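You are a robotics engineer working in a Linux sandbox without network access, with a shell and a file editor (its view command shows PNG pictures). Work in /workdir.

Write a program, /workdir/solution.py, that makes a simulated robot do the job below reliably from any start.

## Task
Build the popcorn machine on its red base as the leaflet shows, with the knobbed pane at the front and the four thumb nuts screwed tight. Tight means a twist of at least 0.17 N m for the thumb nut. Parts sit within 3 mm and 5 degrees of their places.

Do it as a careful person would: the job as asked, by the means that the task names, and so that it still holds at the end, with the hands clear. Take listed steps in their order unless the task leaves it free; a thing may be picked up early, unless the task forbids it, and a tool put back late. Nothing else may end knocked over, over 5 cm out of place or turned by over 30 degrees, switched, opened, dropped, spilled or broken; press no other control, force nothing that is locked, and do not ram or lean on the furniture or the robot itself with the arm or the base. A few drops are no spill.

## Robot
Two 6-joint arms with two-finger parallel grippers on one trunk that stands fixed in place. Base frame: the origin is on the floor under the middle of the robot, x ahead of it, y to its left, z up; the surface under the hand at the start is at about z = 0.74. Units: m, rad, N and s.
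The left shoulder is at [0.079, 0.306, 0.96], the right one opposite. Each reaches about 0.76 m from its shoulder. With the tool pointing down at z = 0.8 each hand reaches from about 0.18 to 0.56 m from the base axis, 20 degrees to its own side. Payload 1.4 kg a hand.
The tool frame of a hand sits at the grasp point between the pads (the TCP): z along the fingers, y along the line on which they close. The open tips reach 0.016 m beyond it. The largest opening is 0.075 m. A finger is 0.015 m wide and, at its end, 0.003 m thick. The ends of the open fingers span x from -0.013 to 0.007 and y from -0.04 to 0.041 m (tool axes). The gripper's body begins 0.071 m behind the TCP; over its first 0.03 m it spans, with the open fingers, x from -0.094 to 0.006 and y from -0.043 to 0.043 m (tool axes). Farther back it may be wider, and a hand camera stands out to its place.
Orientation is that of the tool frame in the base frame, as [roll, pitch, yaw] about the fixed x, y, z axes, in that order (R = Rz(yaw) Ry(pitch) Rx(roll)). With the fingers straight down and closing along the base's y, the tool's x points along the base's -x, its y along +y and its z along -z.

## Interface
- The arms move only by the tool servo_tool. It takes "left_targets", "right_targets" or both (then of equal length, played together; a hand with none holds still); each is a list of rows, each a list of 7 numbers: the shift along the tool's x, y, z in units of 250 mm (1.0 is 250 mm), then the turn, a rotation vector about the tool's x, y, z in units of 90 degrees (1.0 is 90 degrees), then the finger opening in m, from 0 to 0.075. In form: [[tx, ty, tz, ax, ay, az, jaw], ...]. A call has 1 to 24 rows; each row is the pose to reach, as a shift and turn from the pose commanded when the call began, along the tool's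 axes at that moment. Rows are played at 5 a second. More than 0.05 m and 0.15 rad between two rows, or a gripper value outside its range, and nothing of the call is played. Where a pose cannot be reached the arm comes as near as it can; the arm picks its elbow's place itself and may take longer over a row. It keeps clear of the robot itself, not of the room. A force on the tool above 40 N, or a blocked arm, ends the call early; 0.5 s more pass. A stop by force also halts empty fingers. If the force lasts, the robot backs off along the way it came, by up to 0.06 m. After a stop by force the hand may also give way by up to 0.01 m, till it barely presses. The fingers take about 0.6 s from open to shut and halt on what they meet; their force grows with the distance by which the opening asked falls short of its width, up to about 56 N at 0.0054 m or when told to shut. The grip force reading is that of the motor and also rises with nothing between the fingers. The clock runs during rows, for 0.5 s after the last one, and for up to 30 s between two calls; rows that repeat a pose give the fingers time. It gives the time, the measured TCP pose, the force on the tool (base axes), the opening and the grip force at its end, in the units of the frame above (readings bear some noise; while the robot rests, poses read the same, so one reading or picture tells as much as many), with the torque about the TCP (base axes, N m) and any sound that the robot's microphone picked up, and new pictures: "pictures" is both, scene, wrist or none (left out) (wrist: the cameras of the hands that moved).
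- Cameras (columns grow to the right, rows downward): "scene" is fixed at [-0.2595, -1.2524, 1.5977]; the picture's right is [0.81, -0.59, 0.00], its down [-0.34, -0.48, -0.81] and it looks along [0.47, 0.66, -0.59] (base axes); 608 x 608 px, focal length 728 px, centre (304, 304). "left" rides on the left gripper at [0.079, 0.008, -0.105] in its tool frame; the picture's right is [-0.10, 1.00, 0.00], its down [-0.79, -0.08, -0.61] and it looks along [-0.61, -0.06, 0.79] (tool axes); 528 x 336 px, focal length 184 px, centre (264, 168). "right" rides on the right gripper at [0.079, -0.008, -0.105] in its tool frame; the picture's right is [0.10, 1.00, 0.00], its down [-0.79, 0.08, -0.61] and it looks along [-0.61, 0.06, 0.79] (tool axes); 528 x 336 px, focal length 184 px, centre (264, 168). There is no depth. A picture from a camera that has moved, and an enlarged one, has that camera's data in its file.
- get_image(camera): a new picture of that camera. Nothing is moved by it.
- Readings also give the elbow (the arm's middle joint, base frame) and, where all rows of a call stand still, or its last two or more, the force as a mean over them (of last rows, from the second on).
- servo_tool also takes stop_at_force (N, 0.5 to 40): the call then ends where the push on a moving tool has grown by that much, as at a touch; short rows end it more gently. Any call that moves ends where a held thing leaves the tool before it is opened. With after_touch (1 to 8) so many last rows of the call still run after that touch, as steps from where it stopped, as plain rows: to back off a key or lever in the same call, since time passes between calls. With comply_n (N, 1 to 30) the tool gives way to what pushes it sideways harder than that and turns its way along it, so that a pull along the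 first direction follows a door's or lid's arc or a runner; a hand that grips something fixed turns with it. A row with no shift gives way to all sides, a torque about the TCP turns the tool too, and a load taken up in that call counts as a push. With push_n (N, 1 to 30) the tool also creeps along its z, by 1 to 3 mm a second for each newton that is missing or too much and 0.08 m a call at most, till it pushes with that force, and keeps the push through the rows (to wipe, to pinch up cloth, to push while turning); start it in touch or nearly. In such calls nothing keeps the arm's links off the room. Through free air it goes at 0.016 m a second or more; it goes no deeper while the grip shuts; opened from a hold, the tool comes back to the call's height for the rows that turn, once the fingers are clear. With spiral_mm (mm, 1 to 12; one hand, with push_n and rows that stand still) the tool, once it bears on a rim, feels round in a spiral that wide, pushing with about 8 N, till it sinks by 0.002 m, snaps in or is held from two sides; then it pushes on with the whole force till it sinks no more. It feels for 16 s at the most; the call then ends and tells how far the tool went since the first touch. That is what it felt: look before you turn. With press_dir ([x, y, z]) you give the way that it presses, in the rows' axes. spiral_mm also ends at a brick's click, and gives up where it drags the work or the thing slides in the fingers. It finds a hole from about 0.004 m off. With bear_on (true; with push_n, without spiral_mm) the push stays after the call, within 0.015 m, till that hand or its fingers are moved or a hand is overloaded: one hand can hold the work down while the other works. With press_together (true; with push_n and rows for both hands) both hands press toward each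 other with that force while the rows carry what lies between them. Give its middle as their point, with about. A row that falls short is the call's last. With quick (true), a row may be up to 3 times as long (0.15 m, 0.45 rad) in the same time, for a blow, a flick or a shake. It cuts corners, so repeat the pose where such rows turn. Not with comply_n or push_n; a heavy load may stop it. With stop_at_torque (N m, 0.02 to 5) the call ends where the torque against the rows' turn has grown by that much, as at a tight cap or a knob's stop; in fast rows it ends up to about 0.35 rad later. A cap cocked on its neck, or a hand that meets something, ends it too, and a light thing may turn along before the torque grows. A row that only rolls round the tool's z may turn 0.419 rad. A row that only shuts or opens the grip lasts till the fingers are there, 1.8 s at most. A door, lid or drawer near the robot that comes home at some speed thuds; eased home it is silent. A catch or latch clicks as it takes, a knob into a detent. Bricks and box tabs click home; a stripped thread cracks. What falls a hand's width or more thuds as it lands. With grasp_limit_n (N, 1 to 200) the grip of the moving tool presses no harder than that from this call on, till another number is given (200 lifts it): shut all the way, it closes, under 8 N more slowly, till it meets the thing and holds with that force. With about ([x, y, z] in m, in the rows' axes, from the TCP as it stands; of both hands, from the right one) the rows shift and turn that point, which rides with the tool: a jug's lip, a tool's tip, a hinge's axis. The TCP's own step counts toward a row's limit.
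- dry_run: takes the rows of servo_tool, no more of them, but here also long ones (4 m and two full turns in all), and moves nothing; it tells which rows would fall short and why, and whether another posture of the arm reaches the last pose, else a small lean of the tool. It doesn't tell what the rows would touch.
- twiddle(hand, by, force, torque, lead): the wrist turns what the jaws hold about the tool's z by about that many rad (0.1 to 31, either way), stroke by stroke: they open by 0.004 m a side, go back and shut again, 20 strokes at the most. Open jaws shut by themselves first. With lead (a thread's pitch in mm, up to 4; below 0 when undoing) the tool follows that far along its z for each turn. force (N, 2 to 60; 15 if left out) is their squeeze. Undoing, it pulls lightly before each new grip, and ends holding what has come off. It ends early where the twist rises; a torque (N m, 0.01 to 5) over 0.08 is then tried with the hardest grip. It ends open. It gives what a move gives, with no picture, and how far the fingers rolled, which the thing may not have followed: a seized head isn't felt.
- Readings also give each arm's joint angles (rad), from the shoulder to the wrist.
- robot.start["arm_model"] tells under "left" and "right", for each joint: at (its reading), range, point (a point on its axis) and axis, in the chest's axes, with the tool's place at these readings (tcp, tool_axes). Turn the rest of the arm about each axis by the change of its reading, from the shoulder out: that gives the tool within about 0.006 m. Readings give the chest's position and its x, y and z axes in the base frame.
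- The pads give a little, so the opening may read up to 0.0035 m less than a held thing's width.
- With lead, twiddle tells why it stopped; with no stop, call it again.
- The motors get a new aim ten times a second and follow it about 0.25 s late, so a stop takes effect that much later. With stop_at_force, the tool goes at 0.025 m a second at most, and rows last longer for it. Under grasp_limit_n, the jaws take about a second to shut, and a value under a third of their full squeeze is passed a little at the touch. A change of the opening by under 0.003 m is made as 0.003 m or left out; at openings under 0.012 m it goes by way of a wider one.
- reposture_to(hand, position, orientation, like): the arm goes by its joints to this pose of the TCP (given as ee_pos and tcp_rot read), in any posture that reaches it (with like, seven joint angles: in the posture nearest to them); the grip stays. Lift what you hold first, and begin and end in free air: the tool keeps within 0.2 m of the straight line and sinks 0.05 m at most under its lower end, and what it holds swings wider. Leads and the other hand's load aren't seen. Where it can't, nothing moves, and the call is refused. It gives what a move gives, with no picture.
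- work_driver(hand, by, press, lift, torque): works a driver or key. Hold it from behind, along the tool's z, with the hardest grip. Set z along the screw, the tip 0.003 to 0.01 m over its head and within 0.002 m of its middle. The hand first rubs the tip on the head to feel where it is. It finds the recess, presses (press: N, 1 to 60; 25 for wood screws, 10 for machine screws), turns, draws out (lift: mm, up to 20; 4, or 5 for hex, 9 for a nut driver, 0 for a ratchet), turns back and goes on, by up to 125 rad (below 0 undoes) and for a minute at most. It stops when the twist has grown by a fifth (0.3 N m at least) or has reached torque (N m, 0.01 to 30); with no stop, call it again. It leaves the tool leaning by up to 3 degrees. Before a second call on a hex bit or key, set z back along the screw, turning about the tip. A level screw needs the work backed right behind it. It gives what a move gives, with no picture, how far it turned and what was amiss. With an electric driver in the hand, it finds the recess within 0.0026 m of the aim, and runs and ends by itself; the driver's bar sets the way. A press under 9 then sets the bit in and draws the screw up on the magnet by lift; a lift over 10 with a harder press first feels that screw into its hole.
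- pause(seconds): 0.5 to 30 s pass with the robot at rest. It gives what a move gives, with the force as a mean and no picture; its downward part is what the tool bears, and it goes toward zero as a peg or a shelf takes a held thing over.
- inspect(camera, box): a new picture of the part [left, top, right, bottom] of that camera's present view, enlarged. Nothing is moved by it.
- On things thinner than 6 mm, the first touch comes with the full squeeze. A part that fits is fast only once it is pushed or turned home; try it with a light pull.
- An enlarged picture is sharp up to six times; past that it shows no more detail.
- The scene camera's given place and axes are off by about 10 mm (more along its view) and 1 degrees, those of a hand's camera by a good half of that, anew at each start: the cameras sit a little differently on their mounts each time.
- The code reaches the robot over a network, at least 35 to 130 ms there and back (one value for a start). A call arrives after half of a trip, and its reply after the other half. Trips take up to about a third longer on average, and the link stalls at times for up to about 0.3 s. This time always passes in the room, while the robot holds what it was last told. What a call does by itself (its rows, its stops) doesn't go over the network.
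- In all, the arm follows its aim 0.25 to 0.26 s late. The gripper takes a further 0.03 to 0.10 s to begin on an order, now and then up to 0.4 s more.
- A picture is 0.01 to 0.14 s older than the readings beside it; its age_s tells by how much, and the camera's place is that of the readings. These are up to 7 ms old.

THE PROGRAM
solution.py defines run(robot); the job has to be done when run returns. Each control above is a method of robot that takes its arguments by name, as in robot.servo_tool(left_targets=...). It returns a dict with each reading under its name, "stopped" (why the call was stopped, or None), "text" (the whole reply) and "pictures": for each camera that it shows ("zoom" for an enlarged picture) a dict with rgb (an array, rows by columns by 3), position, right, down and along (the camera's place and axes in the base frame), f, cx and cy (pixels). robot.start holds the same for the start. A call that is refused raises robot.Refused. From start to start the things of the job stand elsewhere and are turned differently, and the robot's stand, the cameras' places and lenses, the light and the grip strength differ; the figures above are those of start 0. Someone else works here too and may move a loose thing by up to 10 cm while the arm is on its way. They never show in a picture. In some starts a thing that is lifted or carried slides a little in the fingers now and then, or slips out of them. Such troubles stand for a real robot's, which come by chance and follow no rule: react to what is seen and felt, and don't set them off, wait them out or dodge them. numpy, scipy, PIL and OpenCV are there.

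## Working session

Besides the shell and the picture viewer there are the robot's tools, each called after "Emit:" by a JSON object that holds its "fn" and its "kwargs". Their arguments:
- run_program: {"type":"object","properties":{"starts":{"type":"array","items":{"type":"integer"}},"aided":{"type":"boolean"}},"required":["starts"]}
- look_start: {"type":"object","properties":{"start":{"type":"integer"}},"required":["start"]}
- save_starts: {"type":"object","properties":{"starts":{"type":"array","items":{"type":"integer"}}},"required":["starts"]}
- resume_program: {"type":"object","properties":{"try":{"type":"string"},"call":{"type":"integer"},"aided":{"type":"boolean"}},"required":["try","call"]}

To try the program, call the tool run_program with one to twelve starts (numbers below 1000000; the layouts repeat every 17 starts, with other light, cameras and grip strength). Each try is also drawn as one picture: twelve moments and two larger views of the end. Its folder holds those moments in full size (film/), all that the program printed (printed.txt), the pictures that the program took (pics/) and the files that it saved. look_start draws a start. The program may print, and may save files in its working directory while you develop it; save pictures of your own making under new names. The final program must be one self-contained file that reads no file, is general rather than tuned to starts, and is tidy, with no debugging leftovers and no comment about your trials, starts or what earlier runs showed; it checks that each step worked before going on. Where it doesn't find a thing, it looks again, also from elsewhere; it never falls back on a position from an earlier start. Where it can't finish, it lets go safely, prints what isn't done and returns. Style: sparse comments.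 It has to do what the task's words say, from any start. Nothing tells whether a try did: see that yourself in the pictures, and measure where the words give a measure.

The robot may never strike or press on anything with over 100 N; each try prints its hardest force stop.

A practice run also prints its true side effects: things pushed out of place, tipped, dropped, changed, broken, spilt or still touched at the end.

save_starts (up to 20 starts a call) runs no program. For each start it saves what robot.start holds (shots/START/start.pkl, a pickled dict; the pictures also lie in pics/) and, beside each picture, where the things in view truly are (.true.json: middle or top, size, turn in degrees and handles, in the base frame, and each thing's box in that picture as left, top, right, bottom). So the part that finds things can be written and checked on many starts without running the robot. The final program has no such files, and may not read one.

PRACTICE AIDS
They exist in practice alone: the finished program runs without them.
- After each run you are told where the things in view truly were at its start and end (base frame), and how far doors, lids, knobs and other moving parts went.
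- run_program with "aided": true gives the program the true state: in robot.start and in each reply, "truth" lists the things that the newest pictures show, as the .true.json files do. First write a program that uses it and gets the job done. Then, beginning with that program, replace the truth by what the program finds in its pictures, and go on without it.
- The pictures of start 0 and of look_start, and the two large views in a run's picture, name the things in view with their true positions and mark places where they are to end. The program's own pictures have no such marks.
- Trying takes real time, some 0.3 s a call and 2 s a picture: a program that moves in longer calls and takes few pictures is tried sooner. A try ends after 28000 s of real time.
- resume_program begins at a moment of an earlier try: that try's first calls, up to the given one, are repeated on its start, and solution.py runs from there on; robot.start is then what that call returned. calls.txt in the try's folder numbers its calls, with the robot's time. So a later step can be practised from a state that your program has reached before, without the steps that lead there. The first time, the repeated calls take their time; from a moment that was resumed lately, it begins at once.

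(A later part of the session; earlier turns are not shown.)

```bash
cd /workdir && cat src/64_kinds.py src/70_scene.py src/74_handling.py
```

```text
# ---------------------------------------------------------------- the parts and where to grip them

def degrees(first, last, step):
    return np.radians(np.arange(first, last + 1e-6, step))


def round_grips(z, tilts):
    heading, tilt = grid(degrees(0, 345, 15), tilts)
    return tool(z * MM * Z, heading, tilt), 0.3 * abs(tilt - 0.15)


def flat_grips(points, tilts, headings=(0, PI)):
    index, heading, tilt = grid(range(len(points)), headings, tilts)
    points = np.array(points, float)[index.astype(int)]
    return tool(points[:, :3] * MM, heading, tilt), points[:, 3] + 0.3 * abs(tilt - 0.1)


def wall_grips(radius, z, angles, tilts, cost=0.0):
    poses, costs = flat_grips([(0, radius, z, cost)], tilts)
    return (upright((0, 0, 0), angles)[:, None] @ poses).reshape(-1, 4, 4), np.tile(costs, len(angles))


def joined(*families):
    return tuple(np.concatenate(column) for column in zip(*families))


class Kind:
    """A shape, its level that shows best from above, and grips with their costs and the width they close on."""

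    def __init__(self, shape, level, width, grips, floor=0.0, squeeze=200):
        self.shape, self.level, self.width, self.floor = shape, level * MM, width * MM, floor * MM
        self.grips, self.costs = grips
        self.opening, self.least = min(self.width + 0.018, OPEN), max(self.width - 0.0065, 0.0008)
        self.squeeze, self.passable = squeeze, level > 60 and width < 5


def plate_grips(a, z, lower):
    """Grips on the top edge of an upright plate, and on its sides at these heights."""
    top = [(x, 0, z, abs(x) / 250) for x in np.linspace(12 - a / 2, a / 2 - 12, 7)]
    sides = [flat_grips([(x, 0, low, 0.4) for low in lower], degrees(45, 105, 15), [heading])
             for x, heading in ((10 - a / 2, 0), (a / 2 - 10, PI))]
    return joined(flat_grips(top, degrees(-30, 70, 10)), *sides)


def pane_kind(a, knob=False):
    return Kind(pane_shape(a, knob), 129, 3, plate_grips(a, 119, (70, 95, 115)))


def socket_grips():
    walls = [([(i * 94.1, j * 65, -8, 0) for i, j in CORNERS], (-PI / 2, PI / 2)), ([(i * 80, j * 79.1, -8, 0) for i, j in CORNERS], (0, PI))]
    poses, costs = joined(*(flat_grips(points, degrees(14, 34, 10), headings) for points, headings in walls))
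    return poses @ pose((-0.0005, 0, -0.016)), costs


TILTS = degrees(-20, 50, 10)
KINDS = {
    'base': Kind(base_shape(), 50, 7.8, socket_grips(), floor=50),
    'pan': Kind(pan_shape(), 20, 3, joined(wall_grips(47.5, 22, np.array([0, PI]), TILTS),
                                           wall_grips(62.5, 22, np.array([1, 3]) * PI / 2, TILTS, 0.2))),
    'heater': Kind(heater_shape(), 22, 51, round_grips(20, TILTS)),
    'pot': Kind(pot_shape(), 48, 4, wall_grips(42.5, 48, degrees(0, 345, 15), TILTS)),
    'stirrer': Kind(stirrer_shape(), 8, 18, round_grips(29, TILTS)),
    'lid': Kind(lid_shape(), 7, 21, round_grips(31, TILTS)),
    'post': Kind(post_shape(), 157, 20, flat_grips([(0, 0, z, abs(z - 130) / 500) for z in (70, 100, 130, 150)],
                                                   degrees(-30, 100, 10), degrees(0, 270, 90))),
    'narrow pane': pane_kind(118),
    'wide pane': pane_kind(148),
    'knobbed pane': pane_kind(148, True),
    'roof': Kind(roof_shape(), 8, 16, flat_grips([(x, -10, 27, abs(x) / 100) for x in (-20, 0, 20)], TILTS)),
    'nut': Kind(nut_shape(), 14, 24.6, round_grips(19.5, TILTS)),
    'cup': Kind(cup_shape(), 42, 40, round_grips(44, TILTS), squeeze=12),
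    'sign': Kind(sign_shape(), 62, 4, plate_grips(110, 56, [48])),
}
RACKS = (
    ('pane rack', pane_rack(), 0.134, [('sign', (0, 0, 13)), ('knobbed pane', (0, 50, 5)), ('narrow pane', (0, 100, 5)),
                                       ('narrow pane', (0, 150, 5)), ('wide pane', (0, 200, 5))]),
    ('post rack', post_rack(), 0.163, [('post', (0, y, 6)) for y in (-90, -30, 30, 90)]),
)


# ---------------------------------------------------------------- learning the scene

def viewpoints(arm, target, distance, heading, pitch, roll):
    """Tool poses from which the camera sees the target beside the fingers."""
    R = tool(np.zeros(3), heading, pitch, roll)[..., :3, :3]
    return pose(target - R @ (-np.sin(0.3), 0, np.cos(0.3)) * distance[:, None] - R @ arm.mount[:3, 3], R)


def bearing(arm, point):
    return np.arctan2(*(point - shoulder(arm.side))[1::-1])


class Scene(World):
    """Calibrates the arms and finds the parts."""

    def add(self, name, T):
        thing = Thing(name, KINDS[name].shape, T)
        thing.kind = KINDS[name]
        self.things.append(thing)
        return thing

    def named(self, name):
        return [thing for thing in self.things if thing.name == name]

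    def rest(self, arm):
        q = inverse(tool(shoulder(arm.side) + (0.12, 0.2 * arm.side, 0.1), 1.03 * arm.side, 0.5), arm.side)[0]
        if norm(q - arm.q) > 0.1:
            self.travel(arm, q)

    def sweep(self, arm, shift=0.0):
        """Pictures of the table from above, on this arm's side."""
        pictures, (width, height) = [], arm.view_size()
        if arm.jaw < OPEN and not arm.held:
            arm.grip(OPEN)
        for heading in np.array((-0.15, -0.9) if arm is self.left else (-0.7, -0.1, 0.55)) + shift:
            for r, z, pitch in ((0.26, 1.0, 0.05), (0.32, 1.1, 0.45)):
                p = shoulder(arm.side) * (1, 1, 0) + turn(2, heading) @ (r, 0, z)
                T = tool(p + np.arange(0, 0.12, 0.02)[:, None] * Z, heading, pitch + np.arange(6) * 0.12)
                q, room = inverse(T, arm.side)
                usable = np.flatnonzero((room > 0.03) & (self.clearance(arm, q, OPEN) > 0.025))
                if len(usable):
                    self.travel(arm, q[usable[0]])
                    pictures += [arm.photo([left * width, 0, (left + 0.5) * width, height / 2]) for left in (0.04, 0.46)]
        return pictures

    def finger_pictures(self, arm):
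        width, height = arm.view_size()
        pictures = []
        for jaw in (0, OPEN):
            arm.grip(jaw, 7)
            pictures.append(arm.photo([0.3 * width, 0.3 * height, 0.7 * width, 0.7 * height]))
        return pictures

    def circle_round(self, arm, T, count=10):
        """Pictures of the base from postures that differ as much as they can."""
        draw, target = self.random.uniform, T[:3, 3]
        q, room = arm.joints(viewpoints(arm, target, draw(0.24, 0.42, 3000), bearing(arm, target) + draw(-1.3, 1.3, 3000),
                                        draw(-0.2, 0.9, 3000), draw(-2, 2, 3000)))
        q = q[room > 0.15][:300]
        q = q[self.clearance(arm, q, OPEN) > 0.03]
        chosen, pictures = list(q[:1]), []
        while 0 < len(chosen) < count:
            chosen.append(q[norm((q[:, None] - chosen) * (3, 1, 1, 1, 1.3, 0.7), axis=2).min(1).argmax()])
        while chosen:
            try:
                self.travel(arm, chosen.pop(int(norm(arm.q - chosen, axis=1).argmin())))
                pictures.append(arm.close_up(target + grid((-0.12, 0.12), (-0.12, 0.12), (-0.02, 0.02)).T))
            except Trouble:
                continue
        self.rest(arm)
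        return pictures

    def calibrate(self, T, mounts):
        """Work out both arms' errors from views of the base; gives the base's pose and those views."""
        arms, shape = [self.left, self.right], KINDS['base'].shape
        pictures = [picture for arm in arms for picture in self.circle_round(arm, T)]
        for spread, reach in ((spread_of(20, 40), 100), (spread_of(4, 10), 30), (spread_of(3, 10), 15)):
            sightings = []
            for picture in pictures:
                picture.place()
                seen, score, information, _ = fit([(shape, picture, hand_screen(picture))], T, spread, reach)
                if score > 0.5:
                    sightings.append((picture, seen, information))
            if len(sightings) < 6:
                raise Trouble('the base was not seen often enough')
            T, misfits = solve_arms(arms, mounts, sightings, T, self.table)
        if min(sum(p.arm is arm and m < 6 for (p, _, _), m in zip(sightings, misfits)) for arm in arms) < 7:
            raise Trouble('the views of the base disagree')
        return T, pictures

    def facing(self, T, pictures):
        """The base's pose, turned so that the label is at its front."""
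        redness = []
        for way in (1, -1):
            points, scores = apply(T, grid((-70, -40, 30, 75), [-83.5 * way], (-10, -36)).T * MM), [0.5]
            for picture in pictures:
                picture.place()
                if unit(picture.T[:3, 3] - points.mean(0)) @ T[:3, 1] * way < -0.15:
                    seen = picture.shows(points, hand_screen(picture))
                    scores += list(colour_scores(picture, picture.project(points)[None])[0, seen, 0])
            redness.append(np.mean(scores))
        return T @ upright((0, 0, 0), PI * (redness[0] > redness[1]))

    def learn(self):
        arms, mounts = (self.left, self.right), {}
        self.things = [Thing('unseen', Shape().block(700, 1800, 0, 190), pose((0.6, 0, self.table)))]
        for arm in arms:
            self.rest(arm)
        for attempt in range(3):
            pictures = []
            for arm in arms:
                own = self.sweep(arm, 0.15 * attempt * (-1) ** attempt)
                arm.grey, pictures = table_grey(own, self.table), pictures + own
                mount, score = find_mount(self.finger_pictures(arm))
                if score > 0.6:
                    arm.mount = mounts[arm] = mount
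                self.rest(arm)
            unseen, self.things = self.things, []
            try:
                found = Survey(self, [p for p in pictures if p.arm is self.right]).find(KINDS['base'], ROUGH)
                self.things = unseen
                T, views = self.calibrate(found[0][1], mounts)
                self.table, self.things = T[2, 3] - BASE_TOP, []
                self.base = self.add('base', self.facing(T, pictures + views))
                self.take_stock(Survey(self, pictures))
                return
            except Trouble as trouble:
                print('Looking again:', trouble)
                self.things = unseen
        raise Trouble('not all parts were found')

    def take_stock(self, survey):
        for name, rack, level, slots in RACKS:
            whole = Shape(rack.period).add(rack)
            for kind, at in slots:
                whole.add(KINDS[kind].shape, pose(np.array(at) * MM))
            score, T = survey.find(Kind(whole, level / MM, 0, (None, None)))[0]
            if score < 0.2:
                raise Trouble('the %s was not found' % name)
            self.things.append(Thing(name, rack, T))
            for kind, at in slots:
                self.add(kind, T @ pose(np.array(at) * MM))
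        self.fence_leaflet(survey)
        for name in ('roof', 'pan', 'pot', 'lid', 'heater', 'cup', 'stirrer', 'nut', 'nut', 'nut', 'nut'):
            score, T = survey.find(KINDS[name])[0]
            if score < 0.25:
                raise Trouble('the %s was not found' % name)
            self.add(name, T)
        parts = [thing for thing in self.things if thing.kind]
        self.table_edge = min(apply(part.pose(), part.shape.hull)[:, 0].min() for part in parts) - 0.01

    def fence_leaflet(self, survey):
        """The leaflet on its stand shows as a large, pale, printed patch at the back."""
        layers = survey.map(0.008)
        pale = (layers[..., 2 + COLOURS.index('cream')] > 0.7) & (survey.cells[..., 0] > 0.55)
        pale = cv2.morphologyEx(cv2.morphologyEx(np.uint8(pale), cv2.MORPH_OPEN, np.ones((3, 3))), cv2.MORPH_CLOSE, np.ones((9, 9)))
        count, labels, stats, _ = cv2.connectedComponentsWithStats(pale)
        patches = [labels == k for k in range(1, count) if stats[k, cv2.CC_STAT_AREA] * CELL ** 2 > 0.012 and stats[k, cv2.CC_STAT_WIDTH] * CELL > 0.25]
        for patch in sorted(patches, key=lambda patch: -norm(layers[patch, :2], axis=1).sum()):
            points = survey.cells[patch]
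            front, (right, left) = np.percentile(points[:, 0], 2), np.percentile(points[:, 1], (1, 99))
            fence = Thing('leaflet', Shape(), pose((front, (left + right) / 2, self.table)))
            for k in range(4):
                fence.shape.block(200, (left - right) / MM, 0, 70 + 60 * k, (100 + 25 * k, 0))
            log('leaflet', fence.pose()[:3, 3] * 1000, round(norm(layers[patch, :2], axis=1).sum()), min(fence.distance(thing.points()).min() for thing in self.things))
            if min(fence.distance(thing.points()).min() for thing in self.things) > 0:
                return self.things.append(fence)


# ---------------------------------------------------------------- looking, picking up and putting down

STEADY = spread_of(3, 4)
NUDGED = spread_of((6, 6, 2), (6, 6, 80))
GRIPPED = spread_of((4, 0.8, 4), (12, 80, 12))
LIFT, BACK = 0.04, 0.055


def up(height):
    return pose(np.asarray(height)[..., None] * Z)


def spun(angle):
    return upright((0, 0, 0), angle)


def turned(T, period):
    """All poses that are as good as T for a shape with this symmetry."""
    return T @ spun(np.arange(0, 2 * PI - 1e-6, period or PI / 12))


def around(point, size):
    return point + grid(*[(-size, size)] * 3).T


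def in_hand(thing):
    """Where a held thing is expected, centred and square between the pads, and how far it may be from there."""
    hand, pinch = thing.carrier.pose(), thing.local @ thing.grip
    T = hand @ pose(-pinch[1, 3] * Y) @ about(pinch[:3, 3], np.cross(pinch[:3, 1], Y)) @ thing.local
    carry = lever(T[:3, 3] - hand[:3, 3]) @ np.kron(np.eye(2), hand[:3, :3])
    return T, carry @ GRIPPED @ carry.T + spread_of(0, (0, 0, 150 * (thing.name == 'stirrer')))


def slips(thing):
    """Poses to which a held thing may have slid or swung between the pads."""
    hand = thing.carrier.pose()
    return [up(-drop) @ about(hand[:3, 3], swing * hand[:3, 1]) @ in_hand(thing)[0]
            for swing in (0, 0.2, -0.2, 0.45, -0.45) for drop in (0.008, 0.016, 0.024, 0.034) if drop < thing.shape.hull[:, 2].max() / 2]


def cheapest(costs, count):
    return np.unravel_index(np.argsort(costs, None)[:min(count, np.isfinite(costs).sum())], costs.shape)


def taking(T, grips):
    at = T @ grips
    return np.stack([at @ up(-BACK), at @ up(-BACK / 2), at, up(LIFT) @ at], -3)


def giving(T, grips, depth):
    at = T @ grips
    return np.stack([up(depth + 0.02) @ at, up(depth / 2) @ at, at, at @ up(-0.035)], -3)


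class Handling(Scene):
    """Looks at single parts, picks them up and lets them go."""

    def match(self, views, prior, spread, others=()):
        """The best fit near the prior, or else near other poses; None if the pictures do not show the thing."""
        best, bar = None, -1
        starts = [prior, prior, *nudge(prior, self.random.multivariate_normal(np.zeros(6), spread, 3)), *others]
        for k, T in enumerate(starts):
            found = fit(views, T, spread, 50) if k else fit(views, T, spread / 4, 20)
            worth = merit(found, prior if k < 5 else T, spread) - 0.04 * (k > 0) - 0.04 * (k >= 5)
            if worth > bar and found[1] > 0.38 and colour_match(views[0], found[0]) > 0.1:
                best, bar = found, worth
            if k and best and best[1] > 0.62:
                break
        seen(views, (best or found)[0], prior, best[1] if best else 0)
        return best

    def look(self, arm, thing, spread=NUDGED):
        """Move the thing's estimate to where the arm's camera shows it; False if it does not."""
        pictures, prior, others = [arm.close_up(thing.points(0.015))], thing.pose(), ()
        if isinstance(thing.carrier, Arm):
            prior, spread = in_hand(thing)
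            spread, others = spread + (arm is not thing.carrier) * 2 * STEADY, slips(thing)
        found = self.match(self.views(thing.shape, pictures, thing), prior, spread, others)
        if found:
            thing.put(found[0], thing.carrier)
        return bool(found)

    def view(self, arm, points, distance=0.24, things=(), across=0 * Z):
        """Take the camera to where it looks down on points of these things, unhindered and across a given line."""
        draw, target, screens = self.random.uniform, points.mean(0), self.screens(arm, *things)
        pitch, far = draw(-0.4, 1.0, 3000), draw(0.95, 2.0, 3000) ** 2
        T = viewpoints(arm, target, far * distance, bearing(arm, target) + draw(-1.2, 1.2, 3000), pitch, draw(-0.8, 0.8, 3000))
        q, eyes = arm.joints(T)[0], (T @ arm.mount)[:, :3, 3]
        costs = 0.5 * (self.effort(arm, T[:, None]) + pitch) + 0.2 * norm(q - arm.q, axis=1) + 1.5 * far + 2 * (unit(eyes - target) @ across) ** 2
        (ranked,), best = cheapest(costs, 3000), []
        while len(ranked) and len(best) < 60:
            best += list(ranked[:100][self.clearance(arm, q[ranked[:100]], arm.jaw) > 0.035])
            ranked = ranked[100:]
        if not best:
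            raise Trouble('no view for the %s arm' % arm.name)
        hidden = np.array([1 - unhidden(points, eye, screens).mean() for eye in eyes[best]])
        k = np.argmin(costs[best] + 3 * hidden)
        log('view', arm.name, *(round(float(v[k]), 2) for v in (far[best] * distance, pitch[best], hidden)))
        self.travel(arm, q[best[k]])

    def effort(self, arm, tools):
        """How awkward each run of tool poses is; infinite if out of reach."""
        q, room = arm.joints(tools)
        room = room.min(-1)
        return np.where(room > 0.03, 0.05 / room.clip(0.01) + 0.08 * (q[..., 4:] ** 2).sum(-1).mean(-1), np.inf)

    def crowding(self, arm, tools, jaw, skip=(), extra=()):
        """A cost for each run of tool poses that passes close to things; infinite if the hand would touch."""
        q, least = arm.joints(tools)[0], np.zeros(0)
        if len(q):
            least = self.clearance(arm, q.reshape(-1, 6), jaw, skip, partner=False, extra=extra).reshape(q.shape[:-1]).min(-1)
        return np.where(least > 0.0002, 0.002 / (least.clip(0) + 0.003), np.inf)

    def grasp(self, arm, thing, grip):
        """Close the hand on a thing, with the tool at this pose in the thing's frame."""
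        kind = thing.kind
        arm.jaw = kind.opening
        self.travel(arm, arm.joints(thing.pose() @ grip @ up(-BACK))[0])
        near = inv(grip) @ up(0.018) @ grip if thing is self.base else up(-0.018)
        for standoff, spread in ((up(-BACK), NUDGED), (near, STEADY + NUDGED / 16)):
            arm.reach(thing.pose() @ grip @ standoff, 0.004)
            before = thing.pose()
            if not self.look(arm, thing, spread):
                arm.line(before @ grip @ up(-BACK))
                raise Lost(thing)
            if norm(diff(thing.pose() @ grip, before @ grip)[:3]) > 0.003:
                arm.reach(thing.pose() @ grip @ standoff, 0.004)
        arm.reach(thing.pose() @ grip, 0.0025, 0.006)
        arm.grip(0, 6, grasp_limit_n=kind.squeeze)
        log('gap', thing.name, round(arm.gap * 1000, 1))
        if not kind.least < arm.gap < kind.width + 0.004:
            arm.grip(kind.opening)
            arm.line(arm.pose() @ up(-BACK))
            raise Lost(thing)
        thing.put(thing.pose(), arm)
        thing.grip, arm.held = grip, thing
        thing.put(in_hand(thing)[0], arm)

    def check_hold(self, arm):
        """See how the thing lies in the hand; True if it has shifted there."""
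        thing, before = arm.held, arm.held.pose()
        if not self.look(arm, thing):
            log('not seen in hand')
        return norm(diff(thing.pose(), before)[:3]) > 0.005

    def pick(self, arm, thing, grip):
        self.rest(self.other(arm))
        if arm.held is thing:
            return
        self.grasp(arm, thing, grip)
        thing.home = thing.pose()
        raised = up(LIFT) @ thing.pose()
        for _ in range(3):
            arm.reach(raised @ inv(thing.local), 0.005)
            if not self.check_hold(arm):
                break

    def let_go(self, arm, carrier=None):
        thing = arm.held
        if thing.carrier is arm:
            thing.put(thing.pose(), carrier)
        arm.held, arm.sag = None, 0 * arm.sag
        arm.send([arm.q] * 4, arm.gap + 0.01)
        arm.line(arm.pose() @ up(-0.035))

    def set_down(self, arm, T):
        thing = arm.held
        self.travel(arm, arm.joints(up(LIFT) @ T @ inv(thing.local))[0])
        self.check_hold(arm)
        arm.reach(up(0.01) @ T @ inv(thing.local), 0.003)
        arm.line(up(-0.002) @ T @ inv(thing.local), 0.004, force=-1.5 * Z, at=thing.local[:3, 3])
        self.let_go(arm)
        thing.put(upright((*thing.pose()[:2, 3], T[2, 3]), yaw_of(thing.pose())))
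```

```bash
cd /workdir && cat src/76_moving.py src/78_assembly.py
```

```text
# ---------------------------------------------------------------- bringing things within reach

TRAIL = 0.19


def ball_gap(first, second):
    return (cdist(first[0], second[0]) - first[1][:, None] - second[1]).min()


@functools.cache
def hand_gaps(kind):
    """Least distance between the hands, for each pair of a left and a right grip on the same thing."""
    left, right = hand_balls(kind.opening, 1), hand_balls(kind.opening, -1)
    theirs = apply(kind.grips, right[:, :3]).reshape(-1, 3)
    return np.array([((cdist(mine, theirs) - left[:, 3:]).min(0).reshape(-1, len(right)) - right[:, 3]).min(1)
                     for mine in apply(kind.grips, left[:, :3])])


class Moving(Handling):
    """Chooses grips, passes parts from hand to hand and draws heavy things nearer."""

    def take_costs(self, arm, thing, wanted=0.0):
        """For each grip, the cost of taking the thing from where it is."""
        kind = thing.kind
        if isinstance(thing.carrier, Arm):
            apart = norm(diff(kind.grips, inv(thing.local)) * (1, 1, 1, 0.1, 0.1, 0.1), axis=1)
            return np.where((apart == apart.min()) & (arm is thing.carrier), 0, np.inf)
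        runs = taking(thing.pose(), kind.grips)
        costs = self.effort(arm, runs) + kind.costs
        usable = np.isfinite(costs + wanted)
        costs[usable] += self.crowding(arm, runs[usable, :3], kind.opening, [thing] * (thing is self.base))
        return costs

    def give_costs(self, thing, goals, depth, wanted=0.0):
        """For each grip, the cost of fitting the thing with the right hand, and the best of the goals."""
        kind = thing.kind
        runs = giving(self.base.pose() @ goals[:, None], kind.grips, depth)
        rough = self.effort(self.right, runs) + kind.costs
        costs = np.full(rough.shape, np.inf)
        best = cheapest(rough + wanted, 600)
        for k in set(best[0]):
            mine = best[1][best[0] == k]
            ghost, jaw = Thing(thing.name, thing.shape, goals[k], self.base), kind.width + 0.01
            costs[k, mine] = rough[k, mine] + np.maximum(self.crowding(self.right, runs[k, mine, :2], jaw, [thing]),
                                                         self.crowding(self.right, runs[k, mine, 2:], jaw, [thing], [ghost]))
        return costs.min(0), goals[costs.argmin(0)]

    def fetch(self, thing, goals, depth, dislike=0.0):
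        """Get the thing into the right hand, held so that it can be fitted; gives the goal to use."""
        kind, right = thing.kind, self.right
        for relays in range(3):
            take = self.take_costs(right, thing)
            give, goal = self.give_costs(thing, goals, depth, take + dislike)
            give = give + dislike
            cost, grips, meetings = (take + give).min(), [(take + give).argmin()], []
            log('direct', thing.name, cost.round(2))
            if cost > 1.6 + relays:
                ideal, ideal_goal = self.give_costs(thing, goals, depth, dislike)
                ideal = ideal + dislike
                plan = self.plan_passes(thing, take, ideal) if kind.passable else self.plan_relay(thing, ideal)
                if plan and plan[0] < cost + 0.6:
                    if not kind.passable:
                        self.relay(thing, *plan[1:])
                        continue
                    (cost, grips, meetings), goal = plan, ideal_goal
            if not np.isfinite(cost):
                break
            self.pick(self.left if len(meetings) == 1 else right, thing, kind.grips[grips[0]])
            for grip, meeting in zip(grips[1:], meetings):
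                self.hand_over(thing, meeting, kind.grips[grip])
            return goal[grips[-1]]
        raise Trouble('the %s could not be brought within reach' % thing.name)

    def plan_passes(self, thing, take_right, give):
        """Cost, grips and meeting poses for getting a thing to the right hand by way of the left."""
        kind, arms = thing.kind, (self.left, self.right)
        x, y, z, yaw, roll = grid((0.33, 0.42), (-0.02, 0.07), (0.23, 0.3), degrees(0, 340, 20), (-PI / 2, 0, PI / 2))
        meetings = pose(np.c_[x, y, self.table + z], turn(2, yaw) @ turn(0, roll)) @ up(-kind.level / 2)
        points = apply(meetings, thing.shape.hull)
        meetings = meetings[np.min([other.distance(points).min(1) for other in self.things if other is not thing], 0) > 0.035]
        left, right = (np.float32(self.effort(arm, taking(meetings[:, None], kind.grips)[..., (0, 2), :, :])) for arm in arms)
        gaps, take_left, checked = hand_gaps(kind), self.take_costs(self.left, thing), {}
        pairs = np.array([(column[:, None] + right).min(0) for column in left.T]) + kind.costs[:, None]
        pairs = 0.5 * pairs + np.where(gaps > 0.01, 0.006 / gaps.clip(0.001), np.inf)

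        def meet(i, j):
            for m in cheapest(left[:, i] + right[:, j], 25)[0]:
                angles = [arm.joints(run[:3])[0] for arm, run in zip(arms, taking(meetings[m], kind.grips[[i, j]]))]
                balls = [[arm_balls(q + arm.error(q), arm.side, kind.opening) for q in run] for arm, run in zip(arms, angles)]
                if (min(ball_gap(balls[0][a], balls[1][b]) for a, b in ((2, 2), (2, 1), (1, 2), (2, 0), (0, 2))) > 0.01
                        and min(self.clearance(arm, q, kind.opening, [thing], partner=False).min() for arm, q in zip(arms, angles)) > 0.025):
                    return meetings[m]
            pairs[i, j] = np.inf

        for _ in range(60):
            second_hand = (pairs + take_right).min(1) + 0.5
            total = np.minimum(take_left, second_hand)[:, None] + pairs + give
            i, j = np.unravel_index(total.argmin(), total.shape)
            if not np.isfinite(total[i, j]):
                break
            steps = [(i, (pairs[i] + take_right).argmin())] * int(second_hand[i] < take_left[i]) + [(i, j)]
            checked.update({pair: meet(*pair) for pair in steps if pair not in checked})
            if all(checked[pair] is not None for pair in steps):
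                log('pass', total[i, j].round(2), [(round(gaps[p] * 1000), checked[p][:3, 3] * 1000, kind.grips[p[0]][:3, 3] * 1000, kind.grips[p[0]][:3, 2], kind.grips[p[1]][:3, 3] * 1000, kind.grips[p[1]][:3, 2]) for p in steps])
                return total[i, j], [pair[1] for pair in steps[:-1]] + [i, j], [checked[pair] for pair in steps]
        return None

    def hand_over(self, thing, meeting, grip):
        giver = thing.carrier
        taker = self.other(giver)
        self.travel(giver, giver.joints(meeting @ inv(thing.local))[0])
        giver.reach(meeting @ inv(thing.local), 0.005)
        self.check_hold(giver)
        self.grasp(taker, thing, grip)
        self.let_go(giver)
        self.rest(giver)
        self.check_hold(taker)

    def plan_relay(self, thing, give, keep_off=()):
        """Cost, arm, grip and free place for setting a thing down where the right hand can take it well."""
        kind, draw, plans = thing.kind, self.random.uniform, []
        radius = norm(thing.shape.hull[:, :2], axis=1).max()
        points = np.c_[draw(self.table_edge + radius + 0.01, 0.62, 6000), draw(-0.7, 0.15, 6000), [self.table + 0.01] * 6000]
        room = np.min([other.distance(points) for other in (*self.things, *keep_off) if other is not thing], 0) - radius
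        (free,) = cheapest(np.where(room > 0.014, draw(size=6000), np.inf), 1500)
        spots = upright(points[free] - 0.01 * Z, draw(-PI, PI, len(free)))
        (seconds,) = cheapest(give + draw(0, 0.15, len(give)), 24)
        onward = (self.effort(self.right, taking(spots[:, None], kind.grips[seconds])[..., 2:, :, :]) + give[seconds]).min(1, initial=np.inf)
        spots, rough = spots[np.isfinite(onward)], (onward + 0.01 / room[free].clip(0, 0.05))[np.isfinite(onward)]
        for arm in (self.right, self.left):
            take = self.take_costs(arm, thing)
            (firsts,) = cheapest(take + draw(0, 0.15, len(take)), 16)
            runs = taking(spots[:, None], kind.grips[firsts])
            costs = self.effort(arm, runs[..., ::2, :, :]) + take[firsts] + rough[:, None]
            for s, k in zip(*cheapest(costs, 60)):
                plans.append((costs[s, k] + self.crowding(arm, runs[s, k:k + 1], kind.opening, [thing])[0], arm, kind.grips[firsts[k]], spots[s]))
        for cost, arm, grip, spot in sorted(plans, key=lambda plan: plan[0])[:30]:
            runs, ghost = taking(spot, kind.grips[seconds]), Thing(thing.name, thing.shape, spot)
            if np.isfinite(cost + (self.effort(self.right, runs) + self.crowding(self.right, runs[:, :3], kind.opening, [thing], [ghost])).min()):
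                log('relay', thing.name, arm.name, cost.round(2), spot[:3, 3] * 1000, grip[:3, 3] * 1000, grip[:3, 2])
                return cost, arm, grip, spot
        return None

    def relay(self, thing, arm, grip, spot):
        self.pick(arm, thing, grip)
        self.set_down(arm, spot)

    def misplacement(self, T):
        """How far a pose of the base is from those at which the right arm can do all the work; under 1 will do."""
        offset = T[..., :2, 3] - shoulder(-1)[:2]
        askew = abs(wrap(yaw_of(T) - np.arctan2(offset[..., 1], offset[..., 0])))
        lane = norm(T[..., None, :2, 3] - self.lane(), axis=-1).min(-1, initial=1)
        return np.max([abs(abs(askew - PI / 2) - PI / 4) / 0.2, 0.75 * (askew < PI / 2), abs(norm(offset, axis=-1) - 0.345) / 0.05,
                       (self.table_edge + 0.115 - T[..., 0, 3]) / 0.045, (0.21 - lane) / 0.04], 0)

    def lane(self):
        """Places that the right arm has to pass to take panes that the left cannot reach."""
        points = np.zeros((0, 2))
        for thing in self.things:
            if thing.kind and thing.kind.passable and thing.carrier is None:
                runs = taking(thing.pose(), thing.kind.grips)
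                if self.effort(self.left, runs).min() > 1:
                    wrist = apply(runs[self.effort(self.right, runs).argmin(), 0], -TIP)
                    points = np.r_[points, np.linspace(shoulder(-1), wrist, 20)[:, :2]]
        return points

    def plan_drag(self, count=4000, steps=24):
        """A grip on the base, and the poses through which it trails behind the hand."""
        base, arm, draw = self.base, self.right, self.random.uniform
        riders = [thing for thing in self.things if thing is base or thing.carrier is base]
        take = self.take_costs(arm, base)
        if not np.isfinite(take).any():
            raise Trouble('the base is out of reach')
        chosen = self.random.choice(cheapest(take, 12)[0], count)
        grips = base.kind.grips[chosen]
        hitch = grips[:, :3, 3] * (1, 1, 0)
        length, swing = draw(0.03, 0.45, count), np.linspace(draw(-1.7, 1.7, count), draw(-1.7, 1.7, count), steps).T
        yaw = yaw_of(base.pose()) + np.c_[0 * length, np.cumsum(np.sin(swing), 1) * length[:, None] / steps / TRAIL]
        way = yaw[:, :-1] + np.arctan2(hitch[:, 1], hitch[:, 0])[:, None] + swing
        walked = np.cumsum(np.dstack([np.cos(way), np.sin(way), 0 * way]), 1) * length[:, None, None] / steps
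        hand = apply(base.pose(), hitch)[:, None] + np.concatenate([0 * walked[:, :1], walked], 1)
        paths = upright(hand, yaw) @ pose(-hitch)[:, None]
        costs = 1.5 * self.misplacement(paths[:, -1]).clip(0.25) + length + 0.2 * (swing ** 2).mean(1) + 0.5 * take[chosen]
        (best,) = cheapest(costs, 150)
        paths, grips, costs = paths[best], grips[best], costs[best]
        costs += 0.5 * self.effort(arm, paths[:, ::3] @ grips[:, None]) + 20 * (self.table_edge + 0.07 - paths[..., 0, 3].min(1)).clip(0)
        loose = [thing for thing in self.things if thing.name in ('nut', 'cup')]
        gaps = {thing: self.footprint_gap(paths, thing) for thing in self.things if thing not in riders}
        for thing, gap in gaps.items():
            costs += 0.25 * (gap < 0.025) if thing in loose else (0.025 - gap[:]).clip(0) * 30 + 3 * (gap < min(0.004, self.footprint_gap(paths[:1, :1], thing)[0] - 0.001))
        (best,) = cheapest(costs, 25)
        runs = paths[best, ::4] @ grips[best, None]
        lead = pose(0.05 * unit((runs[:, -1] - runs[:, -2])[:, :3, 3])) @ runs[:, -1]
        costs = costs[best] + 0.5 * self.crowding(arm, runs, 0.008, riders + loose)
        costs += np.minimum(self.crowding(arm, lead[:, None], 0.008, self.things), 0.6)
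        if not np.isfinite(costs).any():
            raise Trouble('no way was found to draw the base nearer')
        k = best[costs.argmin()]
        log('drag plan', costs.min().round(2), paths[k, -1][:3, 3] * 1000, self.misplacement(paths[k, -1]), [(t.name, (g[k] * 1000).round()) for t, g in gaps.items() if g[k] < 0.03])
        return grips[k], paths[k], [thing for thing in loose if gaps[thing][k] < 0.025]

    def footprint_gap(self, paths, thing):
        """For each path of the base, how near it comes to the thing, seen from above."""
        points = np.unique((thing.points()[::6, :2] / 0.004).round(), axis=0) * 0.004
        local = abs(apply(inv(paths[:, ::2]), np.c_[points, 0 * points[:, 0]])[..., :2]) - (0.098, 0.089)
        return (norm(local.clip(0), axis=-1) + local.max(-1).clip(None, 0)).min((1, 2))

    def drag(self, grip, path):
        """Pinch the wall of a socket, take part of the weight and draw the base along."""
        arm, base, at = self.right, self.base, 0.012 * Z
        self.grasp(arm, base, grip)
        tools = up(0.002) @ path @ inv(path[0]) @ arm.pose()
        along = np.r_[0, np.cumsum(norm(np.diff(tools[:, :3, 3], axis=0), axis=1))]
        pull, done = np.zeros(3), 0
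        for stroke in range(int(along[-1] / 0.015) + 8):
            done += norm(tools[done:done + 12, :2, 3] - arm.pose()[:2, 3], axis=1).argmin()
            twist = diff(arm.pose(), tools[done])[5]
            log('drag', done, pull, (diff(arm.pose(), tools[done]) * 1000), arm.gap)
            if along[-1] - along[done] < 0.004 or abs(twist) > 0.2 or arm.gap < 0.004:
                break
            pull = arm.force(at) * (1, 1, 0)
            pull = pull * min(1, 17 / (norm(pull) + 1e-6)) + Z * min(4 + 3 * stroke, 9)
            ahead = np.searchsorted(along, along[done] + 0.022).clip(0, len(along) - 1)
            if not arm.steer(between(tools[done], tools[ahead], 5), pull, at):
                break
        arm.steer([arm.pose()] * 4, pull * np.linspace(0.75, 0, 4)[:, None], at)
        T = base.pose()
        self.let_go(arm)
        base.put(upright((*T[:2, 3], path[0, 2, 3]), yaw_of(T)))

    def bring_base(self):
        for _ in range(6):
            if self.misplacement(self.base.pose()) < 1:
                return
            grip, path, in_the_way = self.plan_drag()
            for thing in in_the_way:
                plan = self.plan_relay(thing, thing.kind.costs, [Thing('way', Shape().block(230, 210, -50, 0), T) for T in path[::4]])
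                if plan:
                    self.relay(thing, *plan[1:])
            self.drag(grip, path)
            self.view(self.right, self.base.points(), 0.26, [self.base])
            if not self.look(self.right, self.base, 4 * NUDGED):
                raise Lost(self.base)
            log('base', self.base.pose()[:3, 3] * 1000, self.misplacement(self.base.pose()), diff(self.base.pose(), path[-1]) * 1000)
        raise Trouble('the base could not be drawn nearer')




# ---------------------------------------------------------------- fitting the parts

SLACK = spread_of(0.15, 1.5)
PLACED = spread_of(3, 30)
WOBBLE = {'post': spread_of(0.3, 11), 'roof': spread_of((1.2, 1.2, 0.4), (3, 3, 10))}


def circling(count, turns):
    angles = np.arange(count) * 2 * PI * turns / count
    return np.c_[np.cos(angles), np.sin(angles), 0 * angles] * np.minimum(1, np.arange(count)[::-1, None] / 3)


class Fitting(Moving):
    """Fits the part in the right hand; poses and forces are in the base's frame, points in the part's."""

    def where(self):
        return inv(self.base.pose()) @ self.right.held.pose()

    def tool_for(self, T):
        return self.base.pose() @ T @ inv(self.right.held.local)

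    def bear(self, poses, force=0 * Z, at=0 * Z):
        if not self.right.steer(self.tool_for(poses), force @ self.base.pose()[:3, :3].T, apply(self.right.held.local, at)):
            raise Trouble('the right arm was stopped')

    def lean(self, point):
        """How far the mates stand from their goals near this point."""
        shifts, weights = [0 * Z], [1]
        for mate in [mate for mate in self.mates if mate.name == 'post'] or self.mates:
            near = apply(inv(mate.goal), point).clip(mate.shape.hull.min(0), mate.shape.hull.max(0))
            shifts.append(apply(mate.local, near) - apply(mate.goal, near))
            weights.append((norm(apply(mate.goal, near) - point) + 0.01) ** -4)
        return np.average(shifts, 0, weights) * (1, 1, 0)

    def sight(self, thing, at=0 * Z):
        """Measure the base, a part and its mates with both cameras; the left camera's own error is worked out with them."""
        bodies, focus = [self.base, thing, *self.mates], apply(thing.pose(), at)
        level = upright((*self.base.pose()[:2, 3], self.table + BASE_TOP), yaw_of(self.base.pose()))
        priors, spreads = zip((level, STEADY), in_hand(thing) if self.right.held is thing else (thing.pose(), PLACED),
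                              *((level @ mate.local, WOBBLE[mate.name]) for mate in self.mates))
        total = np.linalg.inv(block_diag(*spreads, 2 * STEADY))
        pulls, maps, shown = np.zeros(len(total)), np.eye(len(total)).reshape(len(bodies) + 1, 6, -1), set()
        for k in range(2, len(bodies)):
            maps[k, :, :6] = lever(priors[k][:3, 3] - level[:3, 3])
        for arm in (self.right, self.left):
            pictures = [arm.close_up(np.concatenate([body.points(0.008) for body in bodies])), arm.close_up(around(focus, 0.025))]
            for k, (body, prior) in enumerate(zip(bodies, priors)):
                depends = maps[k] + lever(prior[:3, 3] - focus) @ maps[-1] * (arm is self.left)
                gain = np.linalg.solve(total, depends.T).T
                found = self.match(self.views(body.shape, pictures, body), nudge(prior, gain @ pulls), spreads[k] / 2 + gain @ depends.T,
                                   slips(thing) if body is self.right.held else ())
                if found:
                    T, _, information, pull = found
                    damped = depends.T @ np.linalg.inv(2 * np.eye(6) + information @ SLACK)
                    total += damped @ information @ depends
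                    pulls += damped @ (pull + information @ diff(T, prior))
                    shown.add(body)
        if shown <= {thing} or thing not in shown:
            raise Lost(self.base if shown <= {thing} else thing)
        steps = maps @ np.linalg.solve(total, pulls)
        log('   sight', *(diff(nudge(prior, step), body.pose()) * 1000 for body, prior, step in zip(bodies[:2], priors, steps)), steps[-1] * 1000)
        for body, prior, step in zip(bodies, priors, steps):
            body.put(nudge(prior, step), body.carrier)
        log('   leans', [self.lean(apply(mate.goal, mate.shape.hull[:, 2].max() * Z))[:2] * 1000 for mate in self.mates])

    def hover(self, wanted, at=0 * Z, tolerance=0.002):
        """Bring the held part to a pose, by sight; gives that pose as shifted with the mates."""
        thing = self.right.held
        target = pose(self.lean(apply(wanted, at))) @ wanted
        for _ in range(4):
            self.right.reach(self.tool_for(target), 0.004, 0.008)
            self.sight(thing, at)
            if not thing.shape.period:
                respin = spun(yaw_of(inv(self.where()) @ wanted))
                thing.local, thing.grip = thing.local @ respin, inv(respin) @ thing.grip
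            target = pose(self.lean(apply(wanted, at))) @ wanted
            miss = diff(self.where() @ pose(at), target @ pose(at))
            log('hover', miss * 1000)
            miss = norm(miss * (1, 1, 0.5, 0.05, 0.05, 0.05))
            if miss < tolerance:
                break
        if miss > 2 * tolerance:
            raise Trouble('the %s could not be held over its place' % thing.name)
        return target

    def approach(self, rim):
        """Hold the part over its seat, with the left camera watching its foot."""
        arm, thing = self.right, self.right.held
        self.rest(self.left)
        self.travel(arm, arm.joints(self.tool_for(up(0.025) @ rim))[0])
        watched = apply(self.base.pose() @ up(0.003) @ rim, thing.shape.hull[thing.shape.hull[:, 2] < 0.006])
        self.view(self.left, watched, 0.2, [thing], unit(watched.mean(0) - (arm.pose() @ arm.mount)[:3, 3]))
        self.check_hold(arm)
        self.hover(up(0.015) @ rim, tolerance=0.005)

    def awkwardness(self, T):
        tools = self.tool_for(T)[None, None]
        return (self.effort(self.right, tools) + self.crowding(self.right, tools, self.right.gap, [self.right.held]))[0]

    def tuck(self, rim, attempt):
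        """Start a square foot in its socket: lean it, dip the low corner in, slide that home and straighten up."""
        side = self.right.held.grip[:3, 1]
        corners = [0.01 * (i * np.cross(side, Z) + j * side) for i, j in CORNERS]
        leanings = [rim @ about(corner, np.cross(Z, unit(corner)) * 0.14) for corner in corners]
        (usable,) = cheapest(np.array([self.awkwardness(T) for T in leanings]) + 0.3 * (CORNERS[:, 0] < 0), 3)
        if not len(usable):
            raise Trouble('there is no room to lean the post')
        corner, leaning = corners[usable[attempt % len(usable)]], leanings[usable[attempt % len(usable)]]
        toward = rim[:3, :3] @ unit(corner)
        short = pose(-0.004 * toward) @ leaning
        self.hover(up(0.003) @ short, corner)
        self.bear(between(up(0.003) @ short, up(-0.002) @ short, 6), np.linspace(0, -1.5, 6)[:, None] * Z, corner)
        log('  landed', (apply(self.where(), corner) - apply(rim, corner)) * 1000, toward, self.right.force())
        self.bear(between(up(-0.002) @ short, up(-0.003) @ leaning, 8), np.linspace(0.2, 1.5, 8)[:, None] * toward - 1.5 * Z, corner)
        log('  slid', (apply(self.where(), corner) - apply(rim, corner)) * 1000)
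        twist = spun(0.025 * circling(16, 4)[:, 0])
        self.bear(between(up(-0.003) @ leaning, up(-0.006) @ rim, 16) @ twist, np.linspace(1.2, 0.3, 16)[:, None] * toward - 2 * Z, corner)
        log('  straight', diff(self.where(), rim) * 1000)
        return norm(diff(self.where(), rim)[:2]) < 0.004

    def catch(self, T, corner, way, bias=0 * Z):
        """Land a corner beside its groove and push it across till it drops in."""
        spot, sunk = apply(T, corner), up(-0.003) @ T
        self.bear(between(self.where(), sunk, 5), np.linspace(0, 1, 5)[:, None] * (bias - Z), corner)
        for push in np.arange(0.15, 3, 0.3):
            moved = apply(self.where(), corner) - spot
            log('  catch', round(push, 1), round(moved @ way * 1000, 1), moved * 1000, self.right.force())
            if moved[2] < -0.0035 or moved @ way > 0.009:
                break
            sunk = pose((moved @ way + 0.001) * way) @ up(-0.003) @ T
            self.bear([sunk] * 2, bias + push * way - 1.5 * Z, corner)
        return moved @ way < 0.009

    def slot(self, rim, half, dip, way, shove):
        """Start a plate in its grooves: first the end under the hand, then the other."""
        plate = self.right.held
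        end = min((1, -1), key=lambda end: self.awkwardness(rim @ about(end * half * X, 0.12 * end * Y))
                  - 0.4 * np.sign(end * (plate.grip[0, 3] - 0.02 * plate.grip[0, 2])))
        first, along, across = end * half * X, end * rim[:3, 0], way * rim[:3, 1]
        start = pose(0.003 * Z - 0.002 * along - 0.002 * across) @ rim @ about(first, 0.12 * end * Y)
        if not self.catch(up(-0.003) @ self.hover(start, first), first, across):
            return False

        def second_start():
            near, far = self.lean(apply(rim, first)), self.lean(apply(rim, -first))
            shift = max(far @ along + 0.001, near @ along - 0.0015) * along + (near @ across) * across
            swing = (0.002 - (far - near) @ across) / (2 * half) * way * end
            return pose(shift) @ rim @ about(-first, dip / (2 * half) * end * Y) @ about(first, swing * Z)

        self.bear(between(self.where(), second_start() @ about(first, 0.0015 / half * end * Y), 5))
        self.sight(plate, -first)
        log('  second', (apply(self.where(), -first) - apply(second_start(), -first)) * 1000, (apply(self.where(), first) - apply(rim, first)) * 1000, along, across)
        return self.catch(second_start(), -first, across, shove * along)

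    def sink(self, goal, sway):
        """Lower the held part to its goal, circling where it sticks; True once it is there."""
        for strength in (0.3, 0.6, 1, 1):
            height = self.where()[2, 3] - goal[2, 3]
            steps = np.r_[np.linspace(height, 0, 3 + int(max(height, 0) / 0.008))[1:], np.zeros(8)]
            rounds = circling(len(steps), len(steps) / 6)
            self.bear(up(steps) @ goal @ spun(0.02 * strength * rounds[:, 0]), rounds * sway * strength - (2 + 2 * strength) * Z)
            log('  sunk', diff(self.where(), goal) * 1000)
            if strength > 0.3 and self.where()[2, 3] - goal[2, 3] < 0.002:
                return True
        return False
```

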